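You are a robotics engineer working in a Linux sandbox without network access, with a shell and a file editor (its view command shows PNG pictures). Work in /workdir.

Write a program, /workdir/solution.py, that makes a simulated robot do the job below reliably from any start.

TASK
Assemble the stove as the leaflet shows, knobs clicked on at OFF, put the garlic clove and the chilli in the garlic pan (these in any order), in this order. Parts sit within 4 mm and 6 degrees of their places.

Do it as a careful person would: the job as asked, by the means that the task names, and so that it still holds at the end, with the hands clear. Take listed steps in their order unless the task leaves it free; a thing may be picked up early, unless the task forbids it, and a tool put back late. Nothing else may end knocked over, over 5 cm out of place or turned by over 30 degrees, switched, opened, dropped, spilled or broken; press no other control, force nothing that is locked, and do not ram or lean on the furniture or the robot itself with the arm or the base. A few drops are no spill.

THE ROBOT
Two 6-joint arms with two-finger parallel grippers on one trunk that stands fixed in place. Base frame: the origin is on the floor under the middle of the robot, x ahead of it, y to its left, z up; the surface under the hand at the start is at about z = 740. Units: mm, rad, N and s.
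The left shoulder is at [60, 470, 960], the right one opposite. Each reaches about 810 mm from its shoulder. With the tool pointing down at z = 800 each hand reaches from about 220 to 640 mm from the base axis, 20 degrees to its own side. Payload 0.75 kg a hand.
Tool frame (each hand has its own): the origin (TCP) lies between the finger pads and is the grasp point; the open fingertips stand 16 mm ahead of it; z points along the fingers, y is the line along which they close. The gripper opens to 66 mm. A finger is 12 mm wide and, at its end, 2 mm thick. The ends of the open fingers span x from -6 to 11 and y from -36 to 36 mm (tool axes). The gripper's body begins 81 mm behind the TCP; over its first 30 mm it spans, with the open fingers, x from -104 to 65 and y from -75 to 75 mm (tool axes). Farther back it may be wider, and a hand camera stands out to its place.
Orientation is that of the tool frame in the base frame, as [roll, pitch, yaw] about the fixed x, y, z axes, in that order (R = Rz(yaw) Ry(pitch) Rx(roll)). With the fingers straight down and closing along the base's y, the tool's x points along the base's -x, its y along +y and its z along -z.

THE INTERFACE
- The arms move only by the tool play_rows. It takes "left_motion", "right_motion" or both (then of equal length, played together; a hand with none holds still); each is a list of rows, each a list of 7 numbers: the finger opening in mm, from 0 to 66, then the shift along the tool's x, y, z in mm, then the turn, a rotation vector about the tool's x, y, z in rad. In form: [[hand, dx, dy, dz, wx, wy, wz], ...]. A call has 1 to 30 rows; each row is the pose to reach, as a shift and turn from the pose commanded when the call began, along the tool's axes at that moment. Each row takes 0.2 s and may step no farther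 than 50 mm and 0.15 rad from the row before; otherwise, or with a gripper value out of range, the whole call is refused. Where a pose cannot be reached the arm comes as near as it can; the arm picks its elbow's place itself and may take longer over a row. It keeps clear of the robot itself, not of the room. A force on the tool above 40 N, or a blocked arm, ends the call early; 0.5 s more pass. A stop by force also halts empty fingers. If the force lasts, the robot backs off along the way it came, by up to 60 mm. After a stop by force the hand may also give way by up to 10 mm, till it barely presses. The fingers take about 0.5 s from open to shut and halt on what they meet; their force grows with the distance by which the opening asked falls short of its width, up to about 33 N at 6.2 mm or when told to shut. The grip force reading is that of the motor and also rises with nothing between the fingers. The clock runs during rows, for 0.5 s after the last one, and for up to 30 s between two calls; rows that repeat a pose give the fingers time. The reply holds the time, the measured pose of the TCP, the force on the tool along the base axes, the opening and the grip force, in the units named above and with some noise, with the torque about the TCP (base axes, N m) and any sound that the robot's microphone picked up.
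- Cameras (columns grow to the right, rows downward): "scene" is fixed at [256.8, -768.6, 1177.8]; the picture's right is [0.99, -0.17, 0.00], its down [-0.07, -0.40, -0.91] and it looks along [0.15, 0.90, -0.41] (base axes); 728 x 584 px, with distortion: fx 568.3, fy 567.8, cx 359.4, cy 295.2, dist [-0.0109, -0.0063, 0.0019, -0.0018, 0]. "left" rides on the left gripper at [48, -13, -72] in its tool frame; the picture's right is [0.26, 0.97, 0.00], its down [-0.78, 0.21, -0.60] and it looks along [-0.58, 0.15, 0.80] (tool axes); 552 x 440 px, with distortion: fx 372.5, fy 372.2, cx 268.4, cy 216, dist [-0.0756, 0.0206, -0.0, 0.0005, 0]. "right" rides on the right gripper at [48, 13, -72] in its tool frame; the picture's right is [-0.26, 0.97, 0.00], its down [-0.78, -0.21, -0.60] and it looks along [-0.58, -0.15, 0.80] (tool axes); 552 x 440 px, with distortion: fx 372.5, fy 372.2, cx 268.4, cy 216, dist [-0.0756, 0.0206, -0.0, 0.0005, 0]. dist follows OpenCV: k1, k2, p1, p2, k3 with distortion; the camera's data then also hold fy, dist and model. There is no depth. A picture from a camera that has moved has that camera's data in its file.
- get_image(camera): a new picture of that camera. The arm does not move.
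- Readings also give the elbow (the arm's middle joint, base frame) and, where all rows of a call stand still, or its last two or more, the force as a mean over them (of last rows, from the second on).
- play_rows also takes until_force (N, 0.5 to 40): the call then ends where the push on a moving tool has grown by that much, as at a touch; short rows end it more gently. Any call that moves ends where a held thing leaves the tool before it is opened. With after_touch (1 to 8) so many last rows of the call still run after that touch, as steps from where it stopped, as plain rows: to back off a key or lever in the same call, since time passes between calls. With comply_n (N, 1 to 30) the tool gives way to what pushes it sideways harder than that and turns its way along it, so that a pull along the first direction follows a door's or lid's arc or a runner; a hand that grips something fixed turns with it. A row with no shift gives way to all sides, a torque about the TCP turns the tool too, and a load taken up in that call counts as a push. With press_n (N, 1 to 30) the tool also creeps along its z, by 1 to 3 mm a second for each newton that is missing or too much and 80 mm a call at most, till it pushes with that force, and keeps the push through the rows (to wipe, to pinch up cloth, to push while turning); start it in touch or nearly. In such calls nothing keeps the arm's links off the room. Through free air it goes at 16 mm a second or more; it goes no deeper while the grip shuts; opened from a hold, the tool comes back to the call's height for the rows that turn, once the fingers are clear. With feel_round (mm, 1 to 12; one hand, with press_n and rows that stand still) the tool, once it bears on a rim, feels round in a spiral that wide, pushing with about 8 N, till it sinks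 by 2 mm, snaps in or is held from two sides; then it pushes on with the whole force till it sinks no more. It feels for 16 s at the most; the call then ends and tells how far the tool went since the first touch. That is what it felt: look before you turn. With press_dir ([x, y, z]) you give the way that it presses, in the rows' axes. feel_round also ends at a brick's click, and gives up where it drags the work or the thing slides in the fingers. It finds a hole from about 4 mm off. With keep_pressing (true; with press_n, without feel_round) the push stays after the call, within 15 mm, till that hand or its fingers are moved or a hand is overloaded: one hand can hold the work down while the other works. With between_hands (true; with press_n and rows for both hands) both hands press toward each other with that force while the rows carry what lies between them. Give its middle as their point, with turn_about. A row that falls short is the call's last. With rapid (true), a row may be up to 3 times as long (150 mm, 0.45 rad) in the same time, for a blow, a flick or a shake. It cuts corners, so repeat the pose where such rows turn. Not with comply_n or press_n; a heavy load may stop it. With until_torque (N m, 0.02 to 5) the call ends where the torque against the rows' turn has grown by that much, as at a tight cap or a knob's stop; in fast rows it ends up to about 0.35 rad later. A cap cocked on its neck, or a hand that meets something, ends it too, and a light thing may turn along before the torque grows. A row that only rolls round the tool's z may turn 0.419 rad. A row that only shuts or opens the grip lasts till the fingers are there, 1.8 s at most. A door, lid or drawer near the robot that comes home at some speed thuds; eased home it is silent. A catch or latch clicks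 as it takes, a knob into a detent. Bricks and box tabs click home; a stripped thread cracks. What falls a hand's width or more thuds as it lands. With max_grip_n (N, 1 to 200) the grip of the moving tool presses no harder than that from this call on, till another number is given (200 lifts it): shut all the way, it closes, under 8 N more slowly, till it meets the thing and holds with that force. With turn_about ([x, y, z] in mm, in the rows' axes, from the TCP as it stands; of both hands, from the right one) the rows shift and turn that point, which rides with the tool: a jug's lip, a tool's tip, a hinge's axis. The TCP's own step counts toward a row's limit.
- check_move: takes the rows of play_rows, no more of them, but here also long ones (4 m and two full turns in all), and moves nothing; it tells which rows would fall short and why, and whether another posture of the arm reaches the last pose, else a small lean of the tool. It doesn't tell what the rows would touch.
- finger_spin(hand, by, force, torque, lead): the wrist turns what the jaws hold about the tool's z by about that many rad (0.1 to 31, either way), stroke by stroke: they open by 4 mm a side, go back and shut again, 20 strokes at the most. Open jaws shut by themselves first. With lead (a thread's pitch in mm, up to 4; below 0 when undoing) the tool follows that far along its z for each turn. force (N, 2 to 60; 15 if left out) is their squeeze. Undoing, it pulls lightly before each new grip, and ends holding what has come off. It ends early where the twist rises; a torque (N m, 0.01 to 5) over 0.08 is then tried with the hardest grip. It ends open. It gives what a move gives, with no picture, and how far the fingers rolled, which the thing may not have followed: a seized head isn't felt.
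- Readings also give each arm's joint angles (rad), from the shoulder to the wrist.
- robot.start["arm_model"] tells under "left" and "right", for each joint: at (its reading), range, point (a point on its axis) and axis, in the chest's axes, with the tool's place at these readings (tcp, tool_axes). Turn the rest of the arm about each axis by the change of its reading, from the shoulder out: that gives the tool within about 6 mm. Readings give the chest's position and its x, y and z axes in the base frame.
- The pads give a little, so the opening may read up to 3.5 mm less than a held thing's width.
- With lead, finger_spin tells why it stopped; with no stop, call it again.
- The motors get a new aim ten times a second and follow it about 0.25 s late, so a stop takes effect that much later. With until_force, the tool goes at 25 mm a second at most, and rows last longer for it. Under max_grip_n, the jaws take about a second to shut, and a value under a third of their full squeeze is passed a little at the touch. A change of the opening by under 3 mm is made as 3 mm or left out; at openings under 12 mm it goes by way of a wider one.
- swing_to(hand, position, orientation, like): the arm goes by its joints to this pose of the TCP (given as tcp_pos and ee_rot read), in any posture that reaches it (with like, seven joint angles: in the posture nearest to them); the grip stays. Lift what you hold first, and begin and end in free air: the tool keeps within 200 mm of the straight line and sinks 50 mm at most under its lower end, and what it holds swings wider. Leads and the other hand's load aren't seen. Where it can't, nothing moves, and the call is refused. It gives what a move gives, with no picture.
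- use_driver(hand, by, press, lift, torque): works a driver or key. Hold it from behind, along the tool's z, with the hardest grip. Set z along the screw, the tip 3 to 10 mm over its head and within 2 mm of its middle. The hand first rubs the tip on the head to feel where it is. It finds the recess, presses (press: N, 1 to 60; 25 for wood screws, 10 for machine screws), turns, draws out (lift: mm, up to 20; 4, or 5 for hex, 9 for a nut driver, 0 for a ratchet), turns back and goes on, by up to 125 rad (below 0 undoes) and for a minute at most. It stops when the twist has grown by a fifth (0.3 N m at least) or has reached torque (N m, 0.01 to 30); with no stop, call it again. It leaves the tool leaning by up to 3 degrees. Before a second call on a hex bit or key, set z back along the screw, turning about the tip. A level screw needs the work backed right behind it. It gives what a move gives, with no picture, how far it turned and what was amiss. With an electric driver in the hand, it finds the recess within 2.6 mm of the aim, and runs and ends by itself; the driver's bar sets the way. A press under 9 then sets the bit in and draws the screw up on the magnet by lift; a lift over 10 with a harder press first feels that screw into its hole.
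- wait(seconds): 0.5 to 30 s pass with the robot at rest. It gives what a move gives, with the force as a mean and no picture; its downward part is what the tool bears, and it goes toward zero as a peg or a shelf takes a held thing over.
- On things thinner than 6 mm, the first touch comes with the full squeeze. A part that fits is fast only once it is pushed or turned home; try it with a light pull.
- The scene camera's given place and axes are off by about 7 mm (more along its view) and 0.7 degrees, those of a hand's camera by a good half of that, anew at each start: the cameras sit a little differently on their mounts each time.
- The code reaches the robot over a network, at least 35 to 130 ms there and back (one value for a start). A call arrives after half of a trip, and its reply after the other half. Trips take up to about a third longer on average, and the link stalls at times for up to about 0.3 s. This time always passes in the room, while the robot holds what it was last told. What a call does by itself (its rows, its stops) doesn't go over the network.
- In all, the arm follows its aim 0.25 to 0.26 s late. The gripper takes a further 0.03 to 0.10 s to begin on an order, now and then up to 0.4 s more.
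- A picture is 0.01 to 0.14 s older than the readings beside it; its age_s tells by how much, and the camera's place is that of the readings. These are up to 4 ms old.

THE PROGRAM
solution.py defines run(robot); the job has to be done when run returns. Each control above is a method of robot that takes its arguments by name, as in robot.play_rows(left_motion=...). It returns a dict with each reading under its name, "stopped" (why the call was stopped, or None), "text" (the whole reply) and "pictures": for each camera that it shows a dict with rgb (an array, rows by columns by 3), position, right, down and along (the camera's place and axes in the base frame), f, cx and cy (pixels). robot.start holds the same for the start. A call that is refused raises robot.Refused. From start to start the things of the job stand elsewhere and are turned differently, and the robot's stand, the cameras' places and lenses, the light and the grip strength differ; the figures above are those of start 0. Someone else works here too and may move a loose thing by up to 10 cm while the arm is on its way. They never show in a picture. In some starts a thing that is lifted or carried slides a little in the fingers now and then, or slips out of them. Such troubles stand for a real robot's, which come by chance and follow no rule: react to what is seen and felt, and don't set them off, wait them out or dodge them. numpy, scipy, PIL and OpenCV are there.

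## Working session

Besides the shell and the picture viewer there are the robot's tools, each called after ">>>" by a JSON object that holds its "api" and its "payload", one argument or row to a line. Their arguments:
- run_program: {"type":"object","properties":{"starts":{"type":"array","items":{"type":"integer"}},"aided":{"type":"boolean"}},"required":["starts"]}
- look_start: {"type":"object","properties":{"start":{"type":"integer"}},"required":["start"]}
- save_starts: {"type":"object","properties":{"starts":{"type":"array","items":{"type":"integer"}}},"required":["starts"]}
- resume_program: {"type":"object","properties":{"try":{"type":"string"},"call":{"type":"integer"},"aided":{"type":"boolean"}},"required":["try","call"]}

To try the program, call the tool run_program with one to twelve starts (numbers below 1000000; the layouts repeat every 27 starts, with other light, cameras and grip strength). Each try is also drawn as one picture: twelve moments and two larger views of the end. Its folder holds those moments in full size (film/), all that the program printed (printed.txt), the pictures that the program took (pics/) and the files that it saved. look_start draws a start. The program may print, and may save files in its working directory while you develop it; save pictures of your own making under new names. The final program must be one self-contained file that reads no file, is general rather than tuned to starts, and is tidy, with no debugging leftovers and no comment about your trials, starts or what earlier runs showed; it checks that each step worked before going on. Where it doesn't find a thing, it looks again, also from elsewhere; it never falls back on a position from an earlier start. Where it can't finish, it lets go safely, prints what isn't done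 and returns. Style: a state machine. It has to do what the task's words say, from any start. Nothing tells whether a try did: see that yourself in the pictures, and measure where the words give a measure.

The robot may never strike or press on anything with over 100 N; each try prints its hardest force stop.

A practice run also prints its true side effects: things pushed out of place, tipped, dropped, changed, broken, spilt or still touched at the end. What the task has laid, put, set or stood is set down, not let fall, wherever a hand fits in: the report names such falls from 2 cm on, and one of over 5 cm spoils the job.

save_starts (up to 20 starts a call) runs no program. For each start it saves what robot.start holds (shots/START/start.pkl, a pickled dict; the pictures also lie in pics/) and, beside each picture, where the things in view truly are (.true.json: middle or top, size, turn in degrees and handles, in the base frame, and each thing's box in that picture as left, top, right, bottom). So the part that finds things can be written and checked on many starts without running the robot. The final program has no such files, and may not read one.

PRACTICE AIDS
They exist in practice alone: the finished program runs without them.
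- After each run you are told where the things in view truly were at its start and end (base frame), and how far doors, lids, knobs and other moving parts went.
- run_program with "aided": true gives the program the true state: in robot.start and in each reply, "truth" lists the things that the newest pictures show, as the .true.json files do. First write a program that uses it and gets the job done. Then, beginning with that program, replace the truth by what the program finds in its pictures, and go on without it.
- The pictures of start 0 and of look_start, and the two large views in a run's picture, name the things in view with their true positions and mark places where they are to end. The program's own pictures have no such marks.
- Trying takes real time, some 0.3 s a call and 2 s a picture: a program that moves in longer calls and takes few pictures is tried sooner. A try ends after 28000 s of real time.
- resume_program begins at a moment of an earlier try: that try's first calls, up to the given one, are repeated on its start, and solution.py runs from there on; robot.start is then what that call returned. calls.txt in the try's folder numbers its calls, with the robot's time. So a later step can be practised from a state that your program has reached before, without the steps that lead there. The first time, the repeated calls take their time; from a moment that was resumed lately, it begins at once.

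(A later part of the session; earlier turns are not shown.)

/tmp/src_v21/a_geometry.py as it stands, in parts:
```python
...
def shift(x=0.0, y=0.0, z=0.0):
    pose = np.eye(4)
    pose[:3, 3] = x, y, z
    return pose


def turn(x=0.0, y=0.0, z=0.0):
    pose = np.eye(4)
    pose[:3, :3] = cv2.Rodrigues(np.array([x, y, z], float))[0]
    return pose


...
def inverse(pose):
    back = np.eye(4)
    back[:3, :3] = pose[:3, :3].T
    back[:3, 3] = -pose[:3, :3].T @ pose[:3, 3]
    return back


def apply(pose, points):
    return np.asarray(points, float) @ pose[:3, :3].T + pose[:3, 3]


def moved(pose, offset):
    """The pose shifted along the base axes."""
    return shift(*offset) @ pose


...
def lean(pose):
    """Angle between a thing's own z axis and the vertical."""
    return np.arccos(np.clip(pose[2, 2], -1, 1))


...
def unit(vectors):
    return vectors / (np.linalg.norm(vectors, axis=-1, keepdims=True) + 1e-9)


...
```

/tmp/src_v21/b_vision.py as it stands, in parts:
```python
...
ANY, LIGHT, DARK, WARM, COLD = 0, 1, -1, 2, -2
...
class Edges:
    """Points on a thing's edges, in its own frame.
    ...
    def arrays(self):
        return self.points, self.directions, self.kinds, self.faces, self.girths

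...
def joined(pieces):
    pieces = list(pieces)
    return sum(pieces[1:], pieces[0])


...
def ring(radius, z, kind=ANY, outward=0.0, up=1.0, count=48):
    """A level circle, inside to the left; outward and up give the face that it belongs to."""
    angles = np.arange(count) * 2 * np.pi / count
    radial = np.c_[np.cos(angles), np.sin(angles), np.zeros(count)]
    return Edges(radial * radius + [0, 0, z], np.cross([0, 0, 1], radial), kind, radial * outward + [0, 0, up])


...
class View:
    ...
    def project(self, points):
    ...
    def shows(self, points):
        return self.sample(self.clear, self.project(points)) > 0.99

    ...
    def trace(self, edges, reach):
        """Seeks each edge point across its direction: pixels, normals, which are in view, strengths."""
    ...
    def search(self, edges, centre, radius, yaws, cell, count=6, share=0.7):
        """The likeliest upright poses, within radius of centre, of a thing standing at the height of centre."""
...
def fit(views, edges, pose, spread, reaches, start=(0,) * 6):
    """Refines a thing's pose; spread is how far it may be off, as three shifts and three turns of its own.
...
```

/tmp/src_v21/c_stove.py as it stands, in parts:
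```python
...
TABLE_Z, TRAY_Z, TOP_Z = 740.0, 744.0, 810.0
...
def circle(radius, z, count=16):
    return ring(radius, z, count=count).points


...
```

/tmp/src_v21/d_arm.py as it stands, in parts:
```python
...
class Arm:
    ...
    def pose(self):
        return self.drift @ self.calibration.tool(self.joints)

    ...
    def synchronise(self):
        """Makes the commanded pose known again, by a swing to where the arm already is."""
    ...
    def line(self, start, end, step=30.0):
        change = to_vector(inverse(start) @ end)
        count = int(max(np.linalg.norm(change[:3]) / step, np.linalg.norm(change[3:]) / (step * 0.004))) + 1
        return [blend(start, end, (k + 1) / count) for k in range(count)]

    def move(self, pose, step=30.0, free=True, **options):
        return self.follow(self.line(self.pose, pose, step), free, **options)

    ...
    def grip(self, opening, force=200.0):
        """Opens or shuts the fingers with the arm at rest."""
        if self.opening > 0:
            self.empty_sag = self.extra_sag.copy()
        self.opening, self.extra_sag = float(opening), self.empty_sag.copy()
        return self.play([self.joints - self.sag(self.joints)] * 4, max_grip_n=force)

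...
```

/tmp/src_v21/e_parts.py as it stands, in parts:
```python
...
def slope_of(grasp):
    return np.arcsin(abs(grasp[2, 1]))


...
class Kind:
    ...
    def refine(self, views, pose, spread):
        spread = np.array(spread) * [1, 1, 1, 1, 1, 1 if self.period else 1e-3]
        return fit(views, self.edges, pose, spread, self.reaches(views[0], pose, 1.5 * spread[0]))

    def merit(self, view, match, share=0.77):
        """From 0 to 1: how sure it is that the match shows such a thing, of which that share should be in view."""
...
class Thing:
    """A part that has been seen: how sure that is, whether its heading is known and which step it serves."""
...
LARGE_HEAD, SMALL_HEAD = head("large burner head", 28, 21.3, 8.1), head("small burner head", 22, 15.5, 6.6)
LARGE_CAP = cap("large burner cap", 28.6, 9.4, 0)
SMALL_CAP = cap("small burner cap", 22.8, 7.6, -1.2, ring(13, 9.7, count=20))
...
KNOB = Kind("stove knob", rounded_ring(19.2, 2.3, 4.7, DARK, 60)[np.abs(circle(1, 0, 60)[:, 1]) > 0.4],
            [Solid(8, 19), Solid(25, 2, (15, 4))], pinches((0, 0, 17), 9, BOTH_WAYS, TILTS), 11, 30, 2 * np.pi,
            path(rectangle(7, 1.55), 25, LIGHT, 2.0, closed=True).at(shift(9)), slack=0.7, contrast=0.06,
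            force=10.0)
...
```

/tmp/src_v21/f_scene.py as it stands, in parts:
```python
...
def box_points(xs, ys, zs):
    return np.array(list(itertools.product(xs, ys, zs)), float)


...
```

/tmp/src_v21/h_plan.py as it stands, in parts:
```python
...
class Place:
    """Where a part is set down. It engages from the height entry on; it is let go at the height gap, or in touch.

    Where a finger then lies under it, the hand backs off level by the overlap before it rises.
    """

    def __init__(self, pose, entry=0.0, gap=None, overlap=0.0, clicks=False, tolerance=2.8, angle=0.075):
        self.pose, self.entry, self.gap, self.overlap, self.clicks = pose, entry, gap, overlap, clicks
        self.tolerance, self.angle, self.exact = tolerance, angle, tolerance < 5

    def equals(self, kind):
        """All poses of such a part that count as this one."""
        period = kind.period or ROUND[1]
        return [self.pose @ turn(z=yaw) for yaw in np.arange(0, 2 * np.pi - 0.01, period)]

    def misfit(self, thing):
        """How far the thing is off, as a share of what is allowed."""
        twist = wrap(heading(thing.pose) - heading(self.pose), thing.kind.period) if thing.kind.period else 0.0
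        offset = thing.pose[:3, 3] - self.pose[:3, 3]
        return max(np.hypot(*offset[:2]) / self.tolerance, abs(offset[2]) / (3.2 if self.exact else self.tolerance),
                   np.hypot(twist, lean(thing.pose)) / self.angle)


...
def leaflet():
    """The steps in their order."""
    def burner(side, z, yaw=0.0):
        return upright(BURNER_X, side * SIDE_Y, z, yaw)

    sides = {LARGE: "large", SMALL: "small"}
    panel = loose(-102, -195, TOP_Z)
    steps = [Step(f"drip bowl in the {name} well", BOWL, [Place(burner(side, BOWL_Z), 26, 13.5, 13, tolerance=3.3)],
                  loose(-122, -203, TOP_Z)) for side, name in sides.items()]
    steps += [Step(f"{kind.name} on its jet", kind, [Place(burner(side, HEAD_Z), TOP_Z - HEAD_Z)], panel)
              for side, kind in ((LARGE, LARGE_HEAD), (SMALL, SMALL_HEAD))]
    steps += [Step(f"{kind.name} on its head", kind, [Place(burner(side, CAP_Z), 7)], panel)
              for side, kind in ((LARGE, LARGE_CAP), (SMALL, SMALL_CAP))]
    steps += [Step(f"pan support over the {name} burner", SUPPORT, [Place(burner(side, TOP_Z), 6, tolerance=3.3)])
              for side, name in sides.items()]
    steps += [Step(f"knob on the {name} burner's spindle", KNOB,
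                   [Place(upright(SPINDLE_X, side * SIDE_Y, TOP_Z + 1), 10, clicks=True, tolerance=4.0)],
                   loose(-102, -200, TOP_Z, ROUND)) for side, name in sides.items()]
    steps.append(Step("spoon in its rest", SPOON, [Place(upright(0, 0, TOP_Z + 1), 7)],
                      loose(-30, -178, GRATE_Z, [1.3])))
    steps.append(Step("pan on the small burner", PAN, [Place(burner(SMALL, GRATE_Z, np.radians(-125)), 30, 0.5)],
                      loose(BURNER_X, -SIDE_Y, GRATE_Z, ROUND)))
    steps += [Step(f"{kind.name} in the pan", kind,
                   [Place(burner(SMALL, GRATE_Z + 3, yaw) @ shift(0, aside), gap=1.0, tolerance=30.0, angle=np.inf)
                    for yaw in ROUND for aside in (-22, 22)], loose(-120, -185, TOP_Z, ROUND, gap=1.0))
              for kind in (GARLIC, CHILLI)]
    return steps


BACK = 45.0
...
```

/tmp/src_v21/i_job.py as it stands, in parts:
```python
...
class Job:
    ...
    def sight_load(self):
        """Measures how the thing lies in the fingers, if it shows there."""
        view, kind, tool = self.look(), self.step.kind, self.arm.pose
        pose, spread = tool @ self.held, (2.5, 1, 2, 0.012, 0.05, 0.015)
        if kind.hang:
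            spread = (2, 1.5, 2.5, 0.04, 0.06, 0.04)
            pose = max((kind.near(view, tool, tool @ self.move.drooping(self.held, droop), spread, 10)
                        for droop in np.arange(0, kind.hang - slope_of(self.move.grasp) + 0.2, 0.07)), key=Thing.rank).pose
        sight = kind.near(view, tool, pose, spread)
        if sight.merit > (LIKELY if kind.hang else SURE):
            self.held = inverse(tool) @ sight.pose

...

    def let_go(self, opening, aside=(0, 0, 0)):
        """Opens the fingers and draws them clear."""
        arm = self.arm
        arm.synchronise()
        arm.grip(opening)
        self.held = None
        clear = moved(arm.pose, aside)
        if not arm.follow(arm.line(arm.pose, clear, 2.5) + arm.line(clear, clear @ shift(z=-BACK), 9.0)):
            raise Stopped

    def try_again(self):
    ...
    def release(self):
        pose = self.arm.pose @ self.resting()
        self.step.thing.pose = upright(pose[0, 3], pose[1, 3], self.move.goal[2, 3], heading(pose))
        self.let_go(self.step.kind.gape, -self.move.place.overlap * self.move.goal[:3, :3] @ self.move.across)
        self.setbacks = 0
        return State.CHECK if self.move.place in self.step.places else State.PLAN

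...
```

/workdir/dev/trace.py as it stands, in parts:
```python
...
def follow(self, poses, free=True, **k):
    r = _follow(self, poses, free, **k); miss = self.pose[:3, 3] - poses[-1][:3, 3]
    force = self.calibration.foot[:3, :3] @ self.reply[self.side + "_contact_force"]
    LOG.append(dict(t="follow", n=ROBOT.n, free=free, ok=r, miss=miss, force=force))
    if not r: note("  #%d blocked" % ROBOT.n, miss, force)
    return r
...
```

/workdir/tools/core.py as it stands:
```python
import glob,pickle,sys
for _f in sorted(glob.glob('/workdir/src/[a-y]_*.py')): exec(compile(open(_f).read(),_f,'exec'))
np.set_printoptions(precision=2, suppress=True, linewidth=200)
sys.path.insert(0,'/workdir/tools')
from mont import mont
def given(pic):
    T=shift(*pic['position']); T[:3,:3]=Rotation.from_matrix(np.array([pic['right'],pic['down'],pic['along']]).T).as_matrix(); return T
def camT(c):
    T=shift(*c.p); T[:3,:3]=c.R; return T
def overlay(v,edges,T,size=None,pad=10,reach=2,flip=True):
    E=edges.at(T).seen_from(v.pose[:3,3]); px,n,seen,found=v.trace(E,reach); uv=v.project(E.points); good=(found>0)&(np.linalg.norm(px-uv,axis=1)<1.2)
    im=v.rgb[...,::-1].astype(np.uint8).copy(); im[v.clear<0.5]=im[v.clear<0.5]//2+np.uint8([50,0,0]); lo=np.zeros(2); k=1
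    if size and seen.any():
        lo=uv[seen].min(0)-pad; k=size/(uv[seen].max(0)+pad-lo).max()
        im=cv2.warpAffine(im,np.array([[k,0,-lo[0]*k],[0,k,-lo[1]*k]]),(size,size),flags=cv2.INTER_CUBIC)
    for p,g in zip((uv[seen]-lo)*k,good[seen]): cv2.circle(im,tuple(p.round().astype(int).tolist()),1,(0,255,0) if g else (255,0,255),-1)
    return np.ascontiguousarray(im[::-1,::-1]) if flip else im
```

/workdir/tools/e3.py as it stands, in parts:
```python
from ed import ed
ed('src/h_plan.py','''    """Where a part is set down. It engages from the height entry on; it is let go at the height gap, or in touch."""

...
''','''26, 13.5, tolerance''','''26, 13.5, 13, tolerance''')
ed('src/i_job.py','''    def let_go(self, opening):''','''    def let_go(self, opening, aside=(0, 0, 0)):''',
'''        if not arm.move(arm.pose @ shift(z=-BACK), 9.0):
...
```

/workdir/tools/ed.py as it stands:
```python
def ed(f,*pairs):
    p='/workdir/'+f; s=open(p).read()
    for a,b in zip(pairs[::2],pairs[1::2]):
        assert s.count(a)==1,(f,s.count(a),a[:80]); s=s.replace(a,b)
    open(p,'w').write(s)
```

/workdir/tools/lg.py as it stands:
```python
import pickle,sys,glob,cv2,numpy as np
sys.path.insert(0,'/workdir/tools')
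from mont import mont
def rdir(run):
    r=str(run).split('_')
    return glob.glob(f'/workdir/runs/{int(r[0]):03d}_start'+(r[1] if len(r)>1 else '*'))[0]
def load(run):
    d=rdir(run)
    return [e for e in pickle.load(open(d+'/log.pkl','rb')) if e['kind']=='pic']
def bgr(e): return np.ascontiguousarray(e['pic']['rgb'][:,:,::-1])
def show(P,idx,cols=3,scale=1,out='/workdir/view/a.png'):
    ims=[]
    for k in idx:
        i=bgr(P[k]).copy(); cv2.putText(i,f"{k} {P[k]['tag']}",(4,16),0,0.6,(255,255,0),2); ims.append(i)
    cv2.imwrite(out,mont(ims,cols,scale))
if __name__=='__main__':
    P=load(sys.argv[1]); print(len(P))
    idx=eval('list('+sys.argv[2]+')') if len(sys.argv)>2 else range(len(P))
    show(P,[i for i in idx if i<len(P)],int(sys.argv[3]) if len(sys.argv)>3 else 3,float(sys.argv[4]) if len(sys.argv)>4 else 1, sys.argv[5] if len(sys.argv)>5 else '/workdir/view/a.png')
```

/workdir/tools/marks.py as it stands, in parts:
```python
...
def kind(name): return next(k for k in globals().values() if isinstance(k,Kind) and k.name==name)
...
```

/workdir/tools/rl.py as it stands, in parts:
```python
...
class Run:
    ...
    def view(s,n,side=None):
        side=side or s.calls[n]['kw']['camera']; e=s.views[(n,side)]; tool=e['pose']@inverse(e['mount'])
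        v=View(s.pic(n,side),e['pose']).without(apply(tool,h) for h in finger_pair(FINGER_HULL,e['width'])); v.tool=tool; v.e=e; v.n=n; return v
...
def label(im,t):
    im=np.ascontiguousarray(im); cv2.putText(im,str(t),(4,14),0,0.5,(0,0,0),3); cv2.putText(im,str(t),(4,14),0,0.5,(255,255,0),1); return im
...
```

View /workdir/view/m.png

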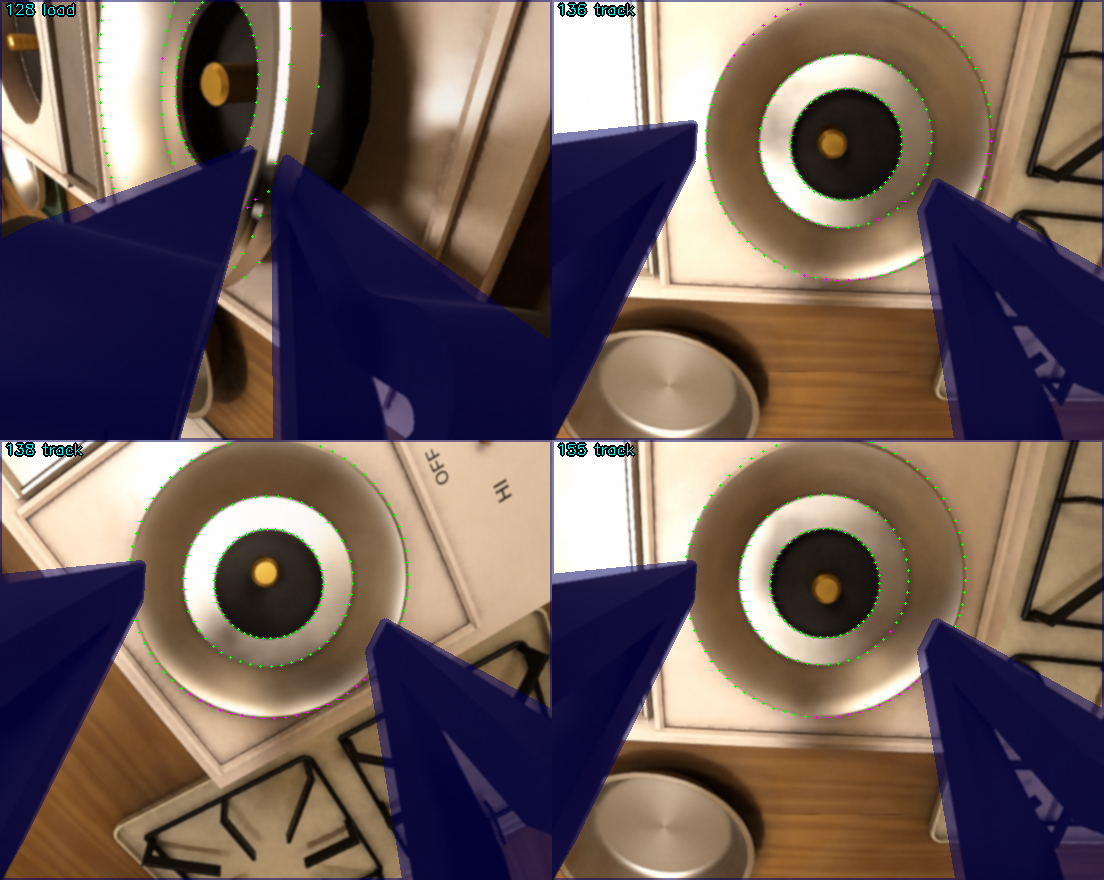

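```bash
cd /workdir/tools; python - <<'E'
from ed import ed
ed('src/i_job.py','''    def let_go(self, opening, aside=(0, 0, 0)):
        """Opens the fingers and draws them clear."""
        arm = self.arm
        arm.synchronise()
        arm.grip(opening)
        self.held = None
        clear = moved(arm.pose, aside)
        if not arm.follow(arm.line(arm.pose, clear, 2.5) + arm.line(clear, clear @ shift(z=-BACK), 9.0)):
            raise Stopped
''','''    def let_go(self, opening, overlap=0.0):
        """Opens the fingers and draws them clear; they go on opening while one of them lies under the thing."""
        arm = self.arm
        arm.synchronise()
        arm.grip(opening)
        self.held, start = None, arm.pose
        for back in np.arange(3, overlap + 1, 3):
            arm.opening = opening + 2 * back
            arm.move(start @ shift(z=-back), free=False)
        if not arm.move(start @ shift(z=-BACK), 9.0):
            raise Stopped
''','''self.let_go(self.step.kind.gape, -self.move.place.overlap * self.move.goal[:3, :3] @ self.move.across)''','''self.let_go(self.step.kind.gape, self.move.place.overlap)''',
'kind.hang - slope_of(self.move.grasp) + 0.2, 0.07','kind.hang - slope_of(self.move.grasp) + 0.5, 0.07')
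ed('src/h_plan.py','''    Where a finger then lies under it, the hand backs off level by the overlap before it rises.''','''    The overlap is how far a finger then lies under it.''','26, 13.5, 13, tol','26, 13.5, 12, tol')
E
cat t52.py; grep -h DROP ../runs/020_*/out.txt
```

```text
from rl import *
ims=[]
for name in sys.argv[2:]:
    r=Run(name); seen=set()
    for e in r.log:
        if e['t']=='fallen' and not e.get('wide') and (e['truth'].get('tilt') or 0)>int(sys.argv[1]):
            key=(e['kind'],tuple(e['p'].round())); seen_n=sum(k==key for k,_ in seen)
            if seen_n>=2: continue
            seen.add((key,e['n'])); v=r.view(e['n']); c=v.project(e['p']); im=v.rgb[...,::-1].astype(np.uint8)
            k=1.2; im=cv2.warpAffine(im,np.array([[k,0,100-c[0]*k],[0,k,100-c[1]*k]]),(200,200),flags=cv2.INTER_CUBIC)
            ims.append(label(im,f"{name} {e['n']} t{e['truth']['tilt']}"))
while len(ims)%8: ims.append(np.zeros_like(ims[0]))
cv2.imwrite('/workdir/view/m.png',np.vstack([np.hstack(ims[i:i+8]) for i in range(0,len(ims),8)]))
DROP large burner head by 78 [  23.7 -406.8  769. ] moved 136 tilt 76
DROP small burner head by 34 [ 177.8 -506.   764. ] moved 33 tilt 76
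DROP large burner cap by 29 [ -32.2 -499.   749. ] moved 9 tilt 0
DROP small burner cap by 41 [-137.1 -418.4  749. ] moved 25 tilt 0
DROP stove knob by -54 [-132.5 -483.7  756. ] moved 9 tilt 0
DROP stove knob by -70 [-164.6 -562.2  761. ] moved 38 tilt 106
DROP stirring spoon by -50 [ 149.6 -585.6  756. ] moved 94 tilt 3
DROP garlic clove by 43 [ -34.6 -544.9  751. ] moved 87 tilt 157
DROP chilli by -49 [ 137.7 -545.   750. ] moved 35 tilt 161
DROP drip bowl by -55 [ 172.8 -409.6  757. ] moved 61 tilt 0
DROP large burner head by -29 [ -93. -364.  770.] moved 43 tilt 45
DROP small burner head by 60 [ 282. -432.  770.] moved 55 tilt 138
DROP large burner cap by -77 [ -10. -453.  749.] moved 43 tilt 0
DROP small burner cap by -37 [-100. -452.  755.] moved 56 tilt 164
DROP stove knob by -42 [ -79. -459.  756.] moved 13 tilt 0
DROP stove knob by 47 [-103. -526.  756.] moved 32 tilt 0
DROP stirring spoon by 43 [ 164. -540.  757.] moved 26 tilt 0
DROP garlic clove by 30 [  86. -493.  753.] moved 12 tilt 0
DROP chilli by -70 [ 162. -449.  751.] moved 33 tilt 108
DROP drip bowl by -54 [  40. -379.  757.] moved 61 tilt 0
DROP large burner head by -53 [ -75.2 -287.7  774. ] moved 49 tilt 180
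DROP small burner head by 39 [ 299.  -502.9  770. ] moved 17 tilt 52
DROP large burner cap by -70 [  33.5 -439.8  767. ] moved 51 tilt 40
DROP small burner cap by -29 [ -37.8 -416.9  749. ] moved 15 tilt 0
DROP stove knob by 60 [ -43.1 -482.6  756. ] moved 6 tilt 0
DROP stove knob by -37 [ -58.9 -531.2  756. ] moved 21 tilt 0
DROP stirring spoon by -42 [ 186.4 -524.7  758. ] moved 67 tilt 18
DROP garlic clove by 47 [  60.5 -473.5  751. ] moved 63 tilt 157
DROP chilli by 30 [ 220.  -483.7  751. ] moved 13 tilt 36
DROP drip bowl by -54 [ 250.3 -370.6  757. ] moved 68 tilt 0
```

```bash
cd /workdir/tools; cat > t61.py <<'E'
from rl import *
ims=[]
want=sys.argv[1]; mt=int(sys.argv[2])
for name in sys.argv[3:]:
    r=Run(name)
    for e in r.log:
        if e['t']=='fallen' and not e.get('wide') and (e['truth'].get('tilt') or 0)>mt and want in e['kind']:
            v=r.view(e['n']); c=v.project(e['p']); im=(255*(v.rgb[...,::-1]/255)**0.75).astype(np.uint8)
            k=1.6; S=250; im=cv2.warpAffine(im,np.array([[k,0,S/2-c[0]*k],[0,k,S/2-c[1]*k]]),(S,S),flags=cv2.INTER_CUBIC)
            ims.append(label(im,f"{name} {e['n']} t{e['truth']['tilt']} {e['kind'][:5]}"))
while len(ims)%6: ims.append(np.zeros_like(ims[0]))
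cv2.imwrite('/workdir/view/m.png',np.vstack([np.hstack(ims[i:i+6]) for i in range(0,len(ims),6)]))
E
python t61.py "burner" 30 20_2 20_7 20_13; python -c "
from rl import *
r=Run('20_13'); print([e['truth'] for e in r.log if e['t']=='fallen' and e['wide']][:5])"
```

```text
[{'name': 'large burner head', 'centre': [479.0, -210.0, 769.0], 'size': [56.0, 56.0, 44.0], 'yaw': -169.0, 'tilt': 76, 'foot_top_z': [731.0, 808.0]}, {'name': 'small burner head', 'centre': [638.0, -301.0, 764.0], 'size': [44.0, 44.0, 44.0], 'yaw': -148.0, 'tilt': 76, 'foot_top_z': [731.0, 797.0]}, {'name': 'large burner cap', 'centre': [428.0, -305.0, 749.0], 'size': [58.0, 58.0, 11.0], 'yaw': -93.0, 'tilt': 0, 'foot_top_z': [744.0, 755.0]}, {'name': 'small burner cap', 'centre': [319.0, -230.0, 749.0], 'size': [46.0, 46.0, 11.0], 'yaw': -93.0, 'tilt': 0, 'foot_top_z': [744.0, 755.0]}, {'name': 'stove knob', 'centre': [327.0, -295.0, 756.0], 'size': [38.0, 38.0, 25.0], 'yaw': -77.0, 'tilt': 0, 'foot_top_z': [744.0, 769.0]}]
```

View /workdir/view/m.png

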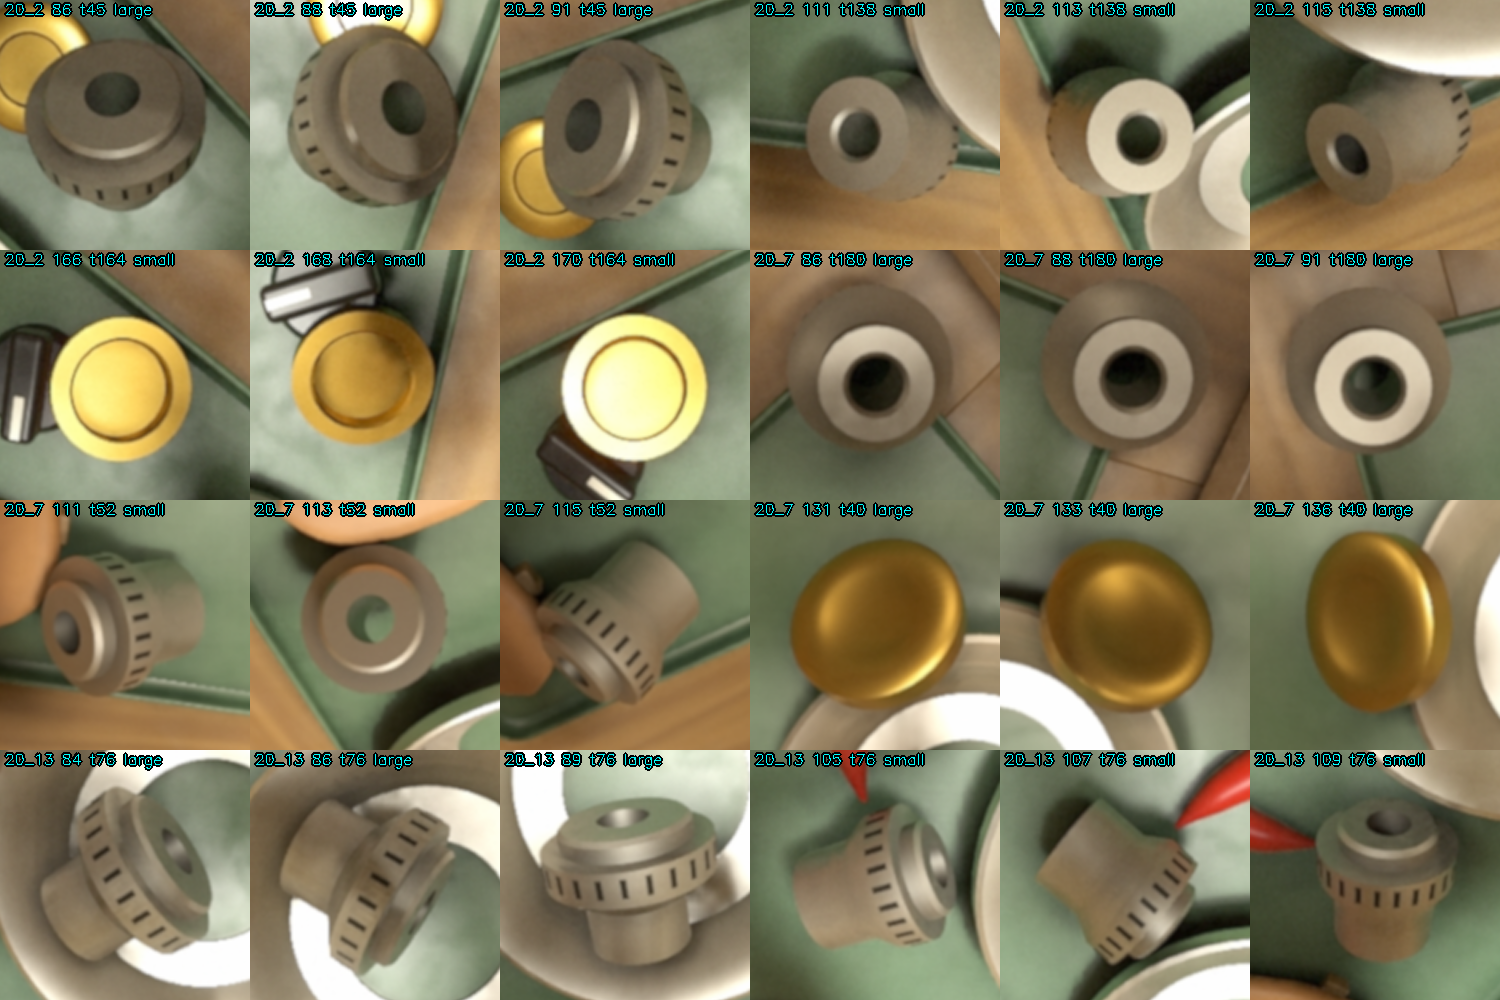

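```bash
cd /workdir/tools; python t61.py "knob" 30 20_2 20_7 20_13; cp ../view/m.png ../view/m1.png; python - <<'E'
from rl import *
r=Run('21_41'); ims=[]
for n in sorted(r.calls):
    c=r.calls[n]
    if c['name']=='get_image' and 390<n<450 and c['kw']['camera']!='scene':
        v=r.view(n); p=np.array([-100,-93,823.]); 
        if v.shows(p[None])[0]:
            q=v.project(p); im=(255*(v.rgb[...,::-1]/255)**0.6).astype(np.uint8); k=np.linalg.norm(v.pose[:3,3]-p)/200*2; S=250
            ims.append(label(cv2.warpAffine(im,np.array([[k,0,S/2-q[0]*k],[0,k,S/2-q[1]*k]]),(S,S),flags=cv2.INTER_CUBIC),n))
ims=ims[:6]
while len(ims)<6: ims.append(np.zeros_like(ims[0]))
cv2.imwrite('/workdir/view/m.png',np.vstack([cv2.imread('/workdir/view/m1.png'),np.hstack(ims)]))
E
```

```text
(no output)
```

View /workdir/view/m.png

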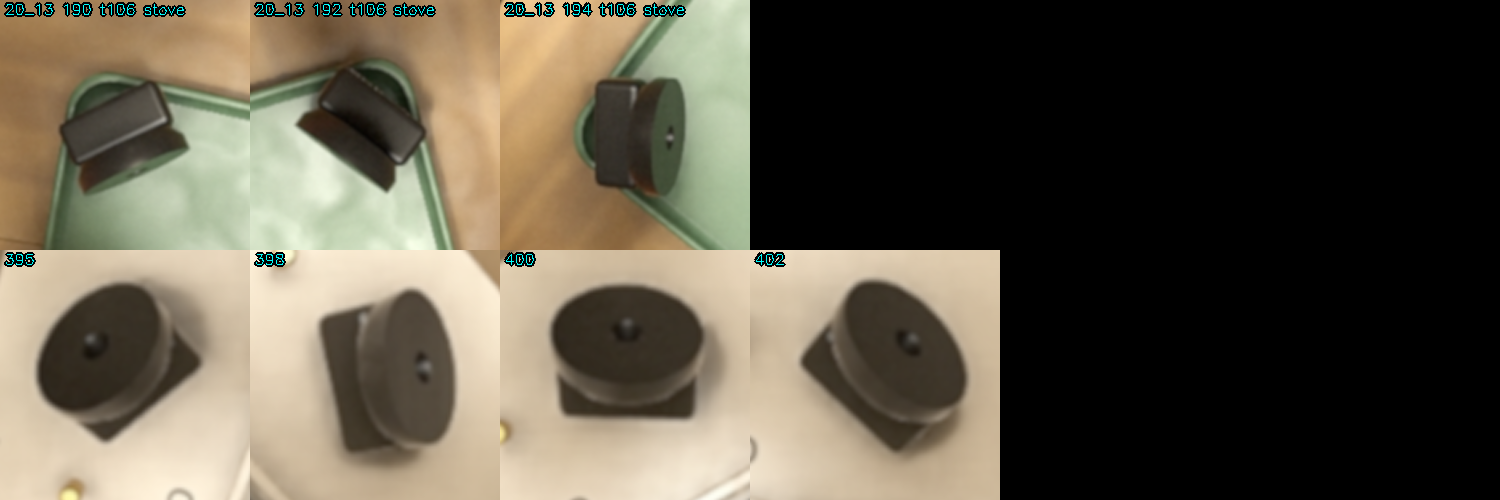

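```bash
cd /workdir/tools; cat > proto.py <<'E'
from rl import *
import time
class Figure(Edges):
    COUNT = 72
    def __init__(self, pieces, kind, details=None):
        self.pieces, self.kind, self.details = pieces, kind, details
        super().__init__(*self.seen_from(np.array([0, 0, 1e3])).arrays())

    def seen_from(self, eye):
        camera = shift(*eye)
        camera[:3, :3] = Rotation.align_vectors([eye], [[0, 0, 1]])[0].as_matrix()
        def flat(points):
            local = apply(inverse(camera), points)
            return (1e3 * local[:, :2] / -local[:, 2:]).astype(np.float32)
        hulls = [piece[cv2.convexHull(flat(piece), returnPoints=False)[:, 0]] for piece in self.pieces]
        lines = []
        for hull in hulls:
            ends = np.r_[hull, hull[:1]]
            lengths = np.r_[0, np.linalg.norm(np.diff(flat(ends), axis=0), axis=1).cumsum()]
            at = np.arange(0, lengths[-1], 3.0 * 200 / np.linalg.norm(eye))
            points = np.stack([np.interp(at, lengths, axis) for axis in ends.T], 1)
            line = Edges(points, unit(np.diff(ends, axis=0))[np.searchsorted(lengths, at, "right") - 1], self.kind, eye)
            for other in (flat(other) for other in hulls if other is not hull):
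                line = line[np.array([cv2.pointPolygonTest(other, point, True) < 0.3 for point in flat(line.points).tolist()], bool)] if len(line.points) else line
            lines.append(line)
        outline = joined(lines)
        outline = outline[np.linspace(0, len(outline.points) - 1, self.COUNT).astype(int)]
        return outline + self.details if self.details else outline
def disc(*levels): return np.concatenate([circle(r, z, 28) for r, z in levels])
def stance(kind, tilt, spin=0.0):
    pose = turn(x=tilt) @ turn(z=spin); pts = apply(pose, kind.corners); c = apply(pose, (0, 0, kind.height / 2))
    return shift(-c[0], -c[1], -pts[:, 2].min()) @ pose
def variant(kind, stances, edges=None):
    v = copy.copy(kind)
    if isinstance(edges, Figure): v.corners = np.concatenate(edges.pieces)
    if edges: v.body = v.edges = edges; v.mark = None
    v.stances = [stance(v, *s) for s in stances]; v.slack = max(v.slack, 0.7); return v
def headfig(crown, spigot, bore, tube):
    return Figure([disc((tube, 0), (tube, 17)), disc((tube, 17), (crown, 25.5), (crown, 36.6)), disc((spigot, 36.6), (spigot, 42), (spigot - 1.4, 43.5))], ANY,
                  ring(bore, 43.5, count=16) + ring(spigot - 1.4, 43.5, count=20) + ring(tube, 0, up=-1, count=20) + ring(bore, 0, up=-1, count=16))
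def capfig(r, recess): return Figure([disc((r, 0), (r, 8), (r - 3, 10.5))], WARM, ring(recess, 0, up=-1, count=36))
V = {"large burner head": variant(LARGE_HEAD, [(t,) for t in (0, 0.45, 0.9, 1.33, 1.85, 2.35, 2.75, np.pi)], headfig(28, 21.3, 8.1, 16)),
     "small burner head": variant(SMALL_HEAD, [(t,) for t in (0, 0.45, 0.9, 1.33, 1.85, 2.35, 2.75, np.pi)], headfig(22, 15.5, 6.6, 16)),
     "large burner cap": variant(LARGE_CAP, [(t,) for t in (0, 0.6, 1.0, 2.1, 2.5, np.pi)], capfig(28.6, 22)),
     "small burner cap": variant(SMALL_CAP, [(t,) for t in (0, 0.6, 1.0, 2.1, 2.5, np.pi)], capfig(22.8, 16)),
     "stove knob": variant(KNOB, [(0, 0), (0.7, 0), (0.7, np.pi / 2), (1.5, 0), (1.85, np.pi / 2), (2.25, 0), (np.pi, 0)], Figure([disc((19.2, 0), (17, 8)), box_points((-17, 17), (-5.5, 5.5), (8, 25))], DARK, ring(19.2, 0, up=-1, count=4)))}
def guesses(v, view, centre, radius):
    cell = 1.6; out = []
    for st in v.stances:
        E = v.edges.seen_from(apply(inverse(st), (0, 0, 300))).at(st)
        yaws = [0.0] if abs(st[2, 2]) > 0.99 and not v.period else np.arange(0, 2 * np.pi, 0.17)
        for pose in view.search(E, centre, radius, yaws, cell, 3, 0.5):
            m = v.refine([view], pose @ st, (4, 4, 4, 0.15, 0.15, 0.15)); out.append(Thing(v, m.pose, v.merit(view, m)))
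    return sorted(out, key=Thing.rank, reverse=True)
def confirm(t, view, views):
    v = t.kind; ray = unit(t.pose[:3, 3] - view.pose[:3, 3])
    ms = [fit(views, v.edges, moved(t.pose, d * ray), (2, 2, 2, 0.05, 0.05, 0.05 if v.period else 1e-4), (4, 2.5)) for d in np.arange(-24, 25, 6)]
    m = max(ms, key=lambda m: m.found); m = v.refine(views, m.pose, (2, 2, 2, 0.1, 0.1, 0.1))
    t = Thing(v, m.pose, v.merit(view, m)); t.match = m; return t
def cases(names, want='', mt=-1):
    for name in names:
        r = Run(name); es = [e for e in r.log if e['t'] == 'fallen' and not e.get('wide') and want in e['kind'] and (e['truth'].get('tilt') or 0) > mt]
        for key, g in itertools.groupby(es, lambda e: (e['kind'], tuple(e['p']))):
            g = list(g); yield name, g[0], [r.view(e['n']) for e in g]
def mid(t): return apply(t.pose, (0, 0, t.kind.height / 2))
if __name__ == '__main__':
    ims = []
    for name, e, views in cases(['20_2', '20_7', '20_13'], sys.argv[1], int(sys.argv[2])):
        if e['kind'] not in V: continue
        v = V[e['kind']]; t0 = time.time()
        gs = guesses(v, views[0], (e['p'][0] + 20, e['p'][1] - 10, TRAY_Z), 110); t1 = time.time()
        cs = sorted((confirm(t, views[0], views) for t in gs[:6]), key=Thing.rank, reverse=True)
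        print(name, e['n'], e['kind'], e['truth']['tilt'], '%.1f %.1f s' % (t1 - t0, time.time() - t1), '|', '; '.join('%.2f d%.0f t%.0f' % (t.merit, np.linalg.norm(mid(t) - e['p']), np.degrees(lean(t.pose))) for t in cs))
        ims += [label(overlay(w, v.edges.seen_from(apply(inverse(cs[0].pose), w.pose[:3, 3])), cs[0].pose, 250, flip=False), w.n) for w in views]
    while len(ims) % 6: ims.append(np.zeros_like(ims[0]))
    cv2.imwrite('/workdir/view/m.png', np.vstack([np.hstack(ims[i:i + 6]) for i in range(0, len(ims), 6)]))
E
OMP_NUM_THREADS=1 python proto.py "" 30
```

```text
20_2 86 large burner head 45 1.9 1.9 s | 0.44 d163 t177; 0.37 d152 t106; 0.34 d158 t141; 0.31 d156 t27; 0.30 d154 t127; 0.19 d117 t119
20_2 111 small burner head 138 2.5 1.8 s | 0.48 d1 t148; 0.41 d6 t172; 0.30 d115 t110; 0.28 d91 t49; 0.25 d111 t110; 0.22 d89 t131
20_2 166 small burner cap 164 0.9 0.8 s | 0.67 d8 t167; 0.66 d7 t174; 0.64 d6 t171; 0.63 d10 t21; 0.62 d13 t22; 0.61 d12 t18
20_7 86 large burner head 180 2.6 2.4 s | 0.69 d2 t178; 0.54 d17 t16; 0.47 d7 t142; 0.47 d16 t20; 0.36 d8 t163; 0.31 d161 t7
20_7 111 small burner head 52 2.4 1.9 s | 0.53 d2 t128; 0.31 d30 t155; 0.31 d91 t128; 0.28 d92 t51; 0.25 d28 t21; 0.22 d87 t138
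20_7 131 large burner cap 40 1.2 1.1 s | 0.96 d2 t39; 0.96 d3 t39; 0.50 d4 t27; 0.49 d144 t59; 0.43 d144 t122; 0.29 d151 t122
20_13 84 large burner head 76 2.2 1.5 s | 0.81 d4 t76; 0.54 d97 t162; 0.53 d99 t175; 0.49 d94 t138; 0.47 d92 t138; 0.31 d141 t6
20_13 105 small burner head 76 1.7 1.6 s | 0.33 d85 t146; 0.32 d81 t7; 0.31 d84 t152; 0.31 d81 t153; 0.30 d49 t104; 0.27 d52 t172
20_13 190 stove knob 106 1.7 1.5 s | 0.88 d85 t6; 0.85 d86 t4; 0.73 d86 t8; 0.61 d93 t138; 0.60 d10 t130; 0.45 d3 t88Traceback (most recent call last):
  File "/workdir/tools/proto.py", line 76, in <module>
    cv2.imwrite('/workdir/view/m.png', np.vstack([np.hstack(ims[i:i + 6]) for i in range(0, len(ims), 6)]))
                                                  ~~~~~~~~~^^^^^^^^^^^^^^
    return _nx.concatenate(arrs, 1, dtype=dtype, casting=casting)
           ~~~~~~~~~~~~~~~^^^^^^^^^^^^^^^^^^^^^^^^^^^^^^^^^^^^^^^
ValueError: all the input array dimensions except for the concatenation axis must match exactly, but along dimension 0, the array at index 0 has size 250 and the array at index 1 has size 440
```

View /workdir/view/m.png

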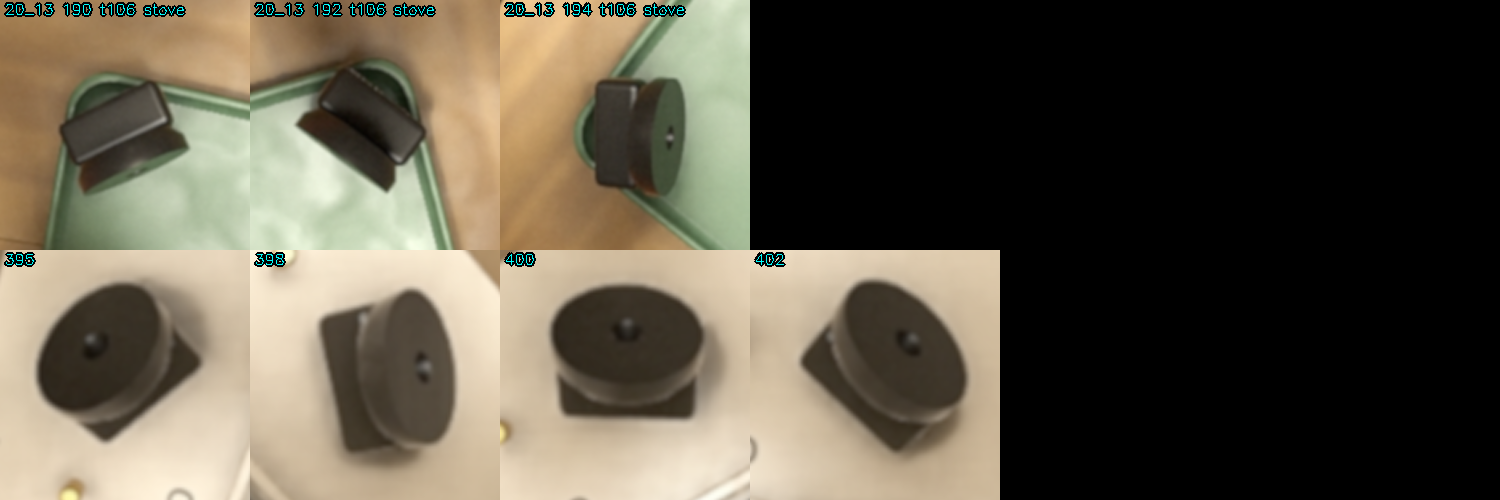

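```bash
cd /workdir/tools; cat > t62.py <<'E'
from proto import *
def truefit(v, e, views):
    best = None
    for spin in ((0, np.pi / 4, np.pi / 2, 3 * np.pi / 4) if v.period else (0,)):
        for yaw in np.arange(0, 6.28, 0.3):
            T = shift(*e['p']) @ turn(z=yaw) @ turn(x=np.radians(e['truth']['tilt'])) @ turn(z=spin) @ shift(z=-v.height / 2)
            m = fit(views, v.edges, T, (1.5, 1.5, 1.5, 0.08, 0.08, 0.1 if v.period else 1e-4), (6, 4, 2.5))
            if best is None or m.found > best.found: best = m
    return v.refine(views, best.pose, (2, 2, 2, 0.1, 0.1, 0.1))
def show(v, T, w, S=250):
    E = v.edges.seen_from(apply(inverse(T), w.pose[:3, 3])).at(T); px, n, seen, found = w.trace(E, 2.5); uv = w.project(E.points); good = (found > 0) & (np.linalg.norm(px - uv, axis=1) < 1.5)
    c = w.project(apply(T, (0, 0, v.height / 2))); k = 0.009 * np.linalg.norm(w.pose[:3, 3] - T[:3, 3]) * 30 / max(v.radius, 30); im = (255 * (w.rgb[..., ::-1] / 255) ** 0.75).astype(np.uint8)
    im = cv2.warpAffine(im, np.array([[k, 0, S / 2 - c[0] * k], [0, k, S / 2 - c[1] * k]]), (S, S), flags=cv2.INTER_CUBIC)
    for p, g in zip((uv[seen] - c) * k + S / 2, good[seen]): cv2.circle(im, tuple(p.round().astype(int).tolist()), 1, (0, 255, 0) if g else (255, 0, 255), -1)
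    return label(im, w.n)
def save(ims, c=6):
    while len(ims) % c: ims.append(np.zeros_like(ims[0]))
    cv2.imwrite('/workdir/view/m.png', np.vstack([np.hstack(ims[i:i + c]) for i in range(0, len(ims), c)]))
if __name__ == '__main__':
    ims = []; out = []
    for name, e, views in cases(['20_2', '20_7', '20_13'], sys.argv[1], int(sys.argv[2])):
        if e['kind'] not in V: continue
        v = V[e['kind']]; m = truefit(v, e, views); t = Thing(v, m.pose, v.merit(views[0], m)); out.append((name, e, m.pose))
        print(name, e['n'], e['kind'], e['truth']['tilt'], '%.2f t%.0f' % (t.merit, np.degrees(lean(t.pose))), mid(t) - e['p'], m.found)
        ims += [show(v, m.pose, w) for w in views]
    save(ims); pickle.dump(out, open('/workdir/view/truefits.pkl', 'wb'))
E
OMP_NUM_THREADS=1 python t62.py "" 30
```

```text
20_2 86 large burner head 45 0.80 t44 [3.72 0.49 1.16] 0.7993827160493827
20_2 111 small burner head 138 0.60 t139 [2.76 2.96 0.86] 0.6111111111111112
20_2 166 small burner cap 164 0.64 t161 [3.73 1.08 4.77] 0.6697530864197531
20_7 86 large burner head 180 0.67 t178 [-1.81 -0.43 -0.21] 0.6820987654320988
20_7 111 small burner head 52 0.84 t53 [-1.38 -1.71  0.98] 0.845679012345679
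20_7 131 large burner cap 40 0.95 t39 [-1.44 -1.02  1.82] 0.9537037037037037
20_13 84 large burner head 76 0.81 t76 [3.06 0.37 1.63] 0.8148148148148148
20_13 105 small burner head 76 0.78 t78 [2.99 0.52 2.05] 0.7916666666666666
20_13 190 stove knob 106 0.78 t105 [ 4.05 -0.45  2.8 ] 0.7909090909090909
```

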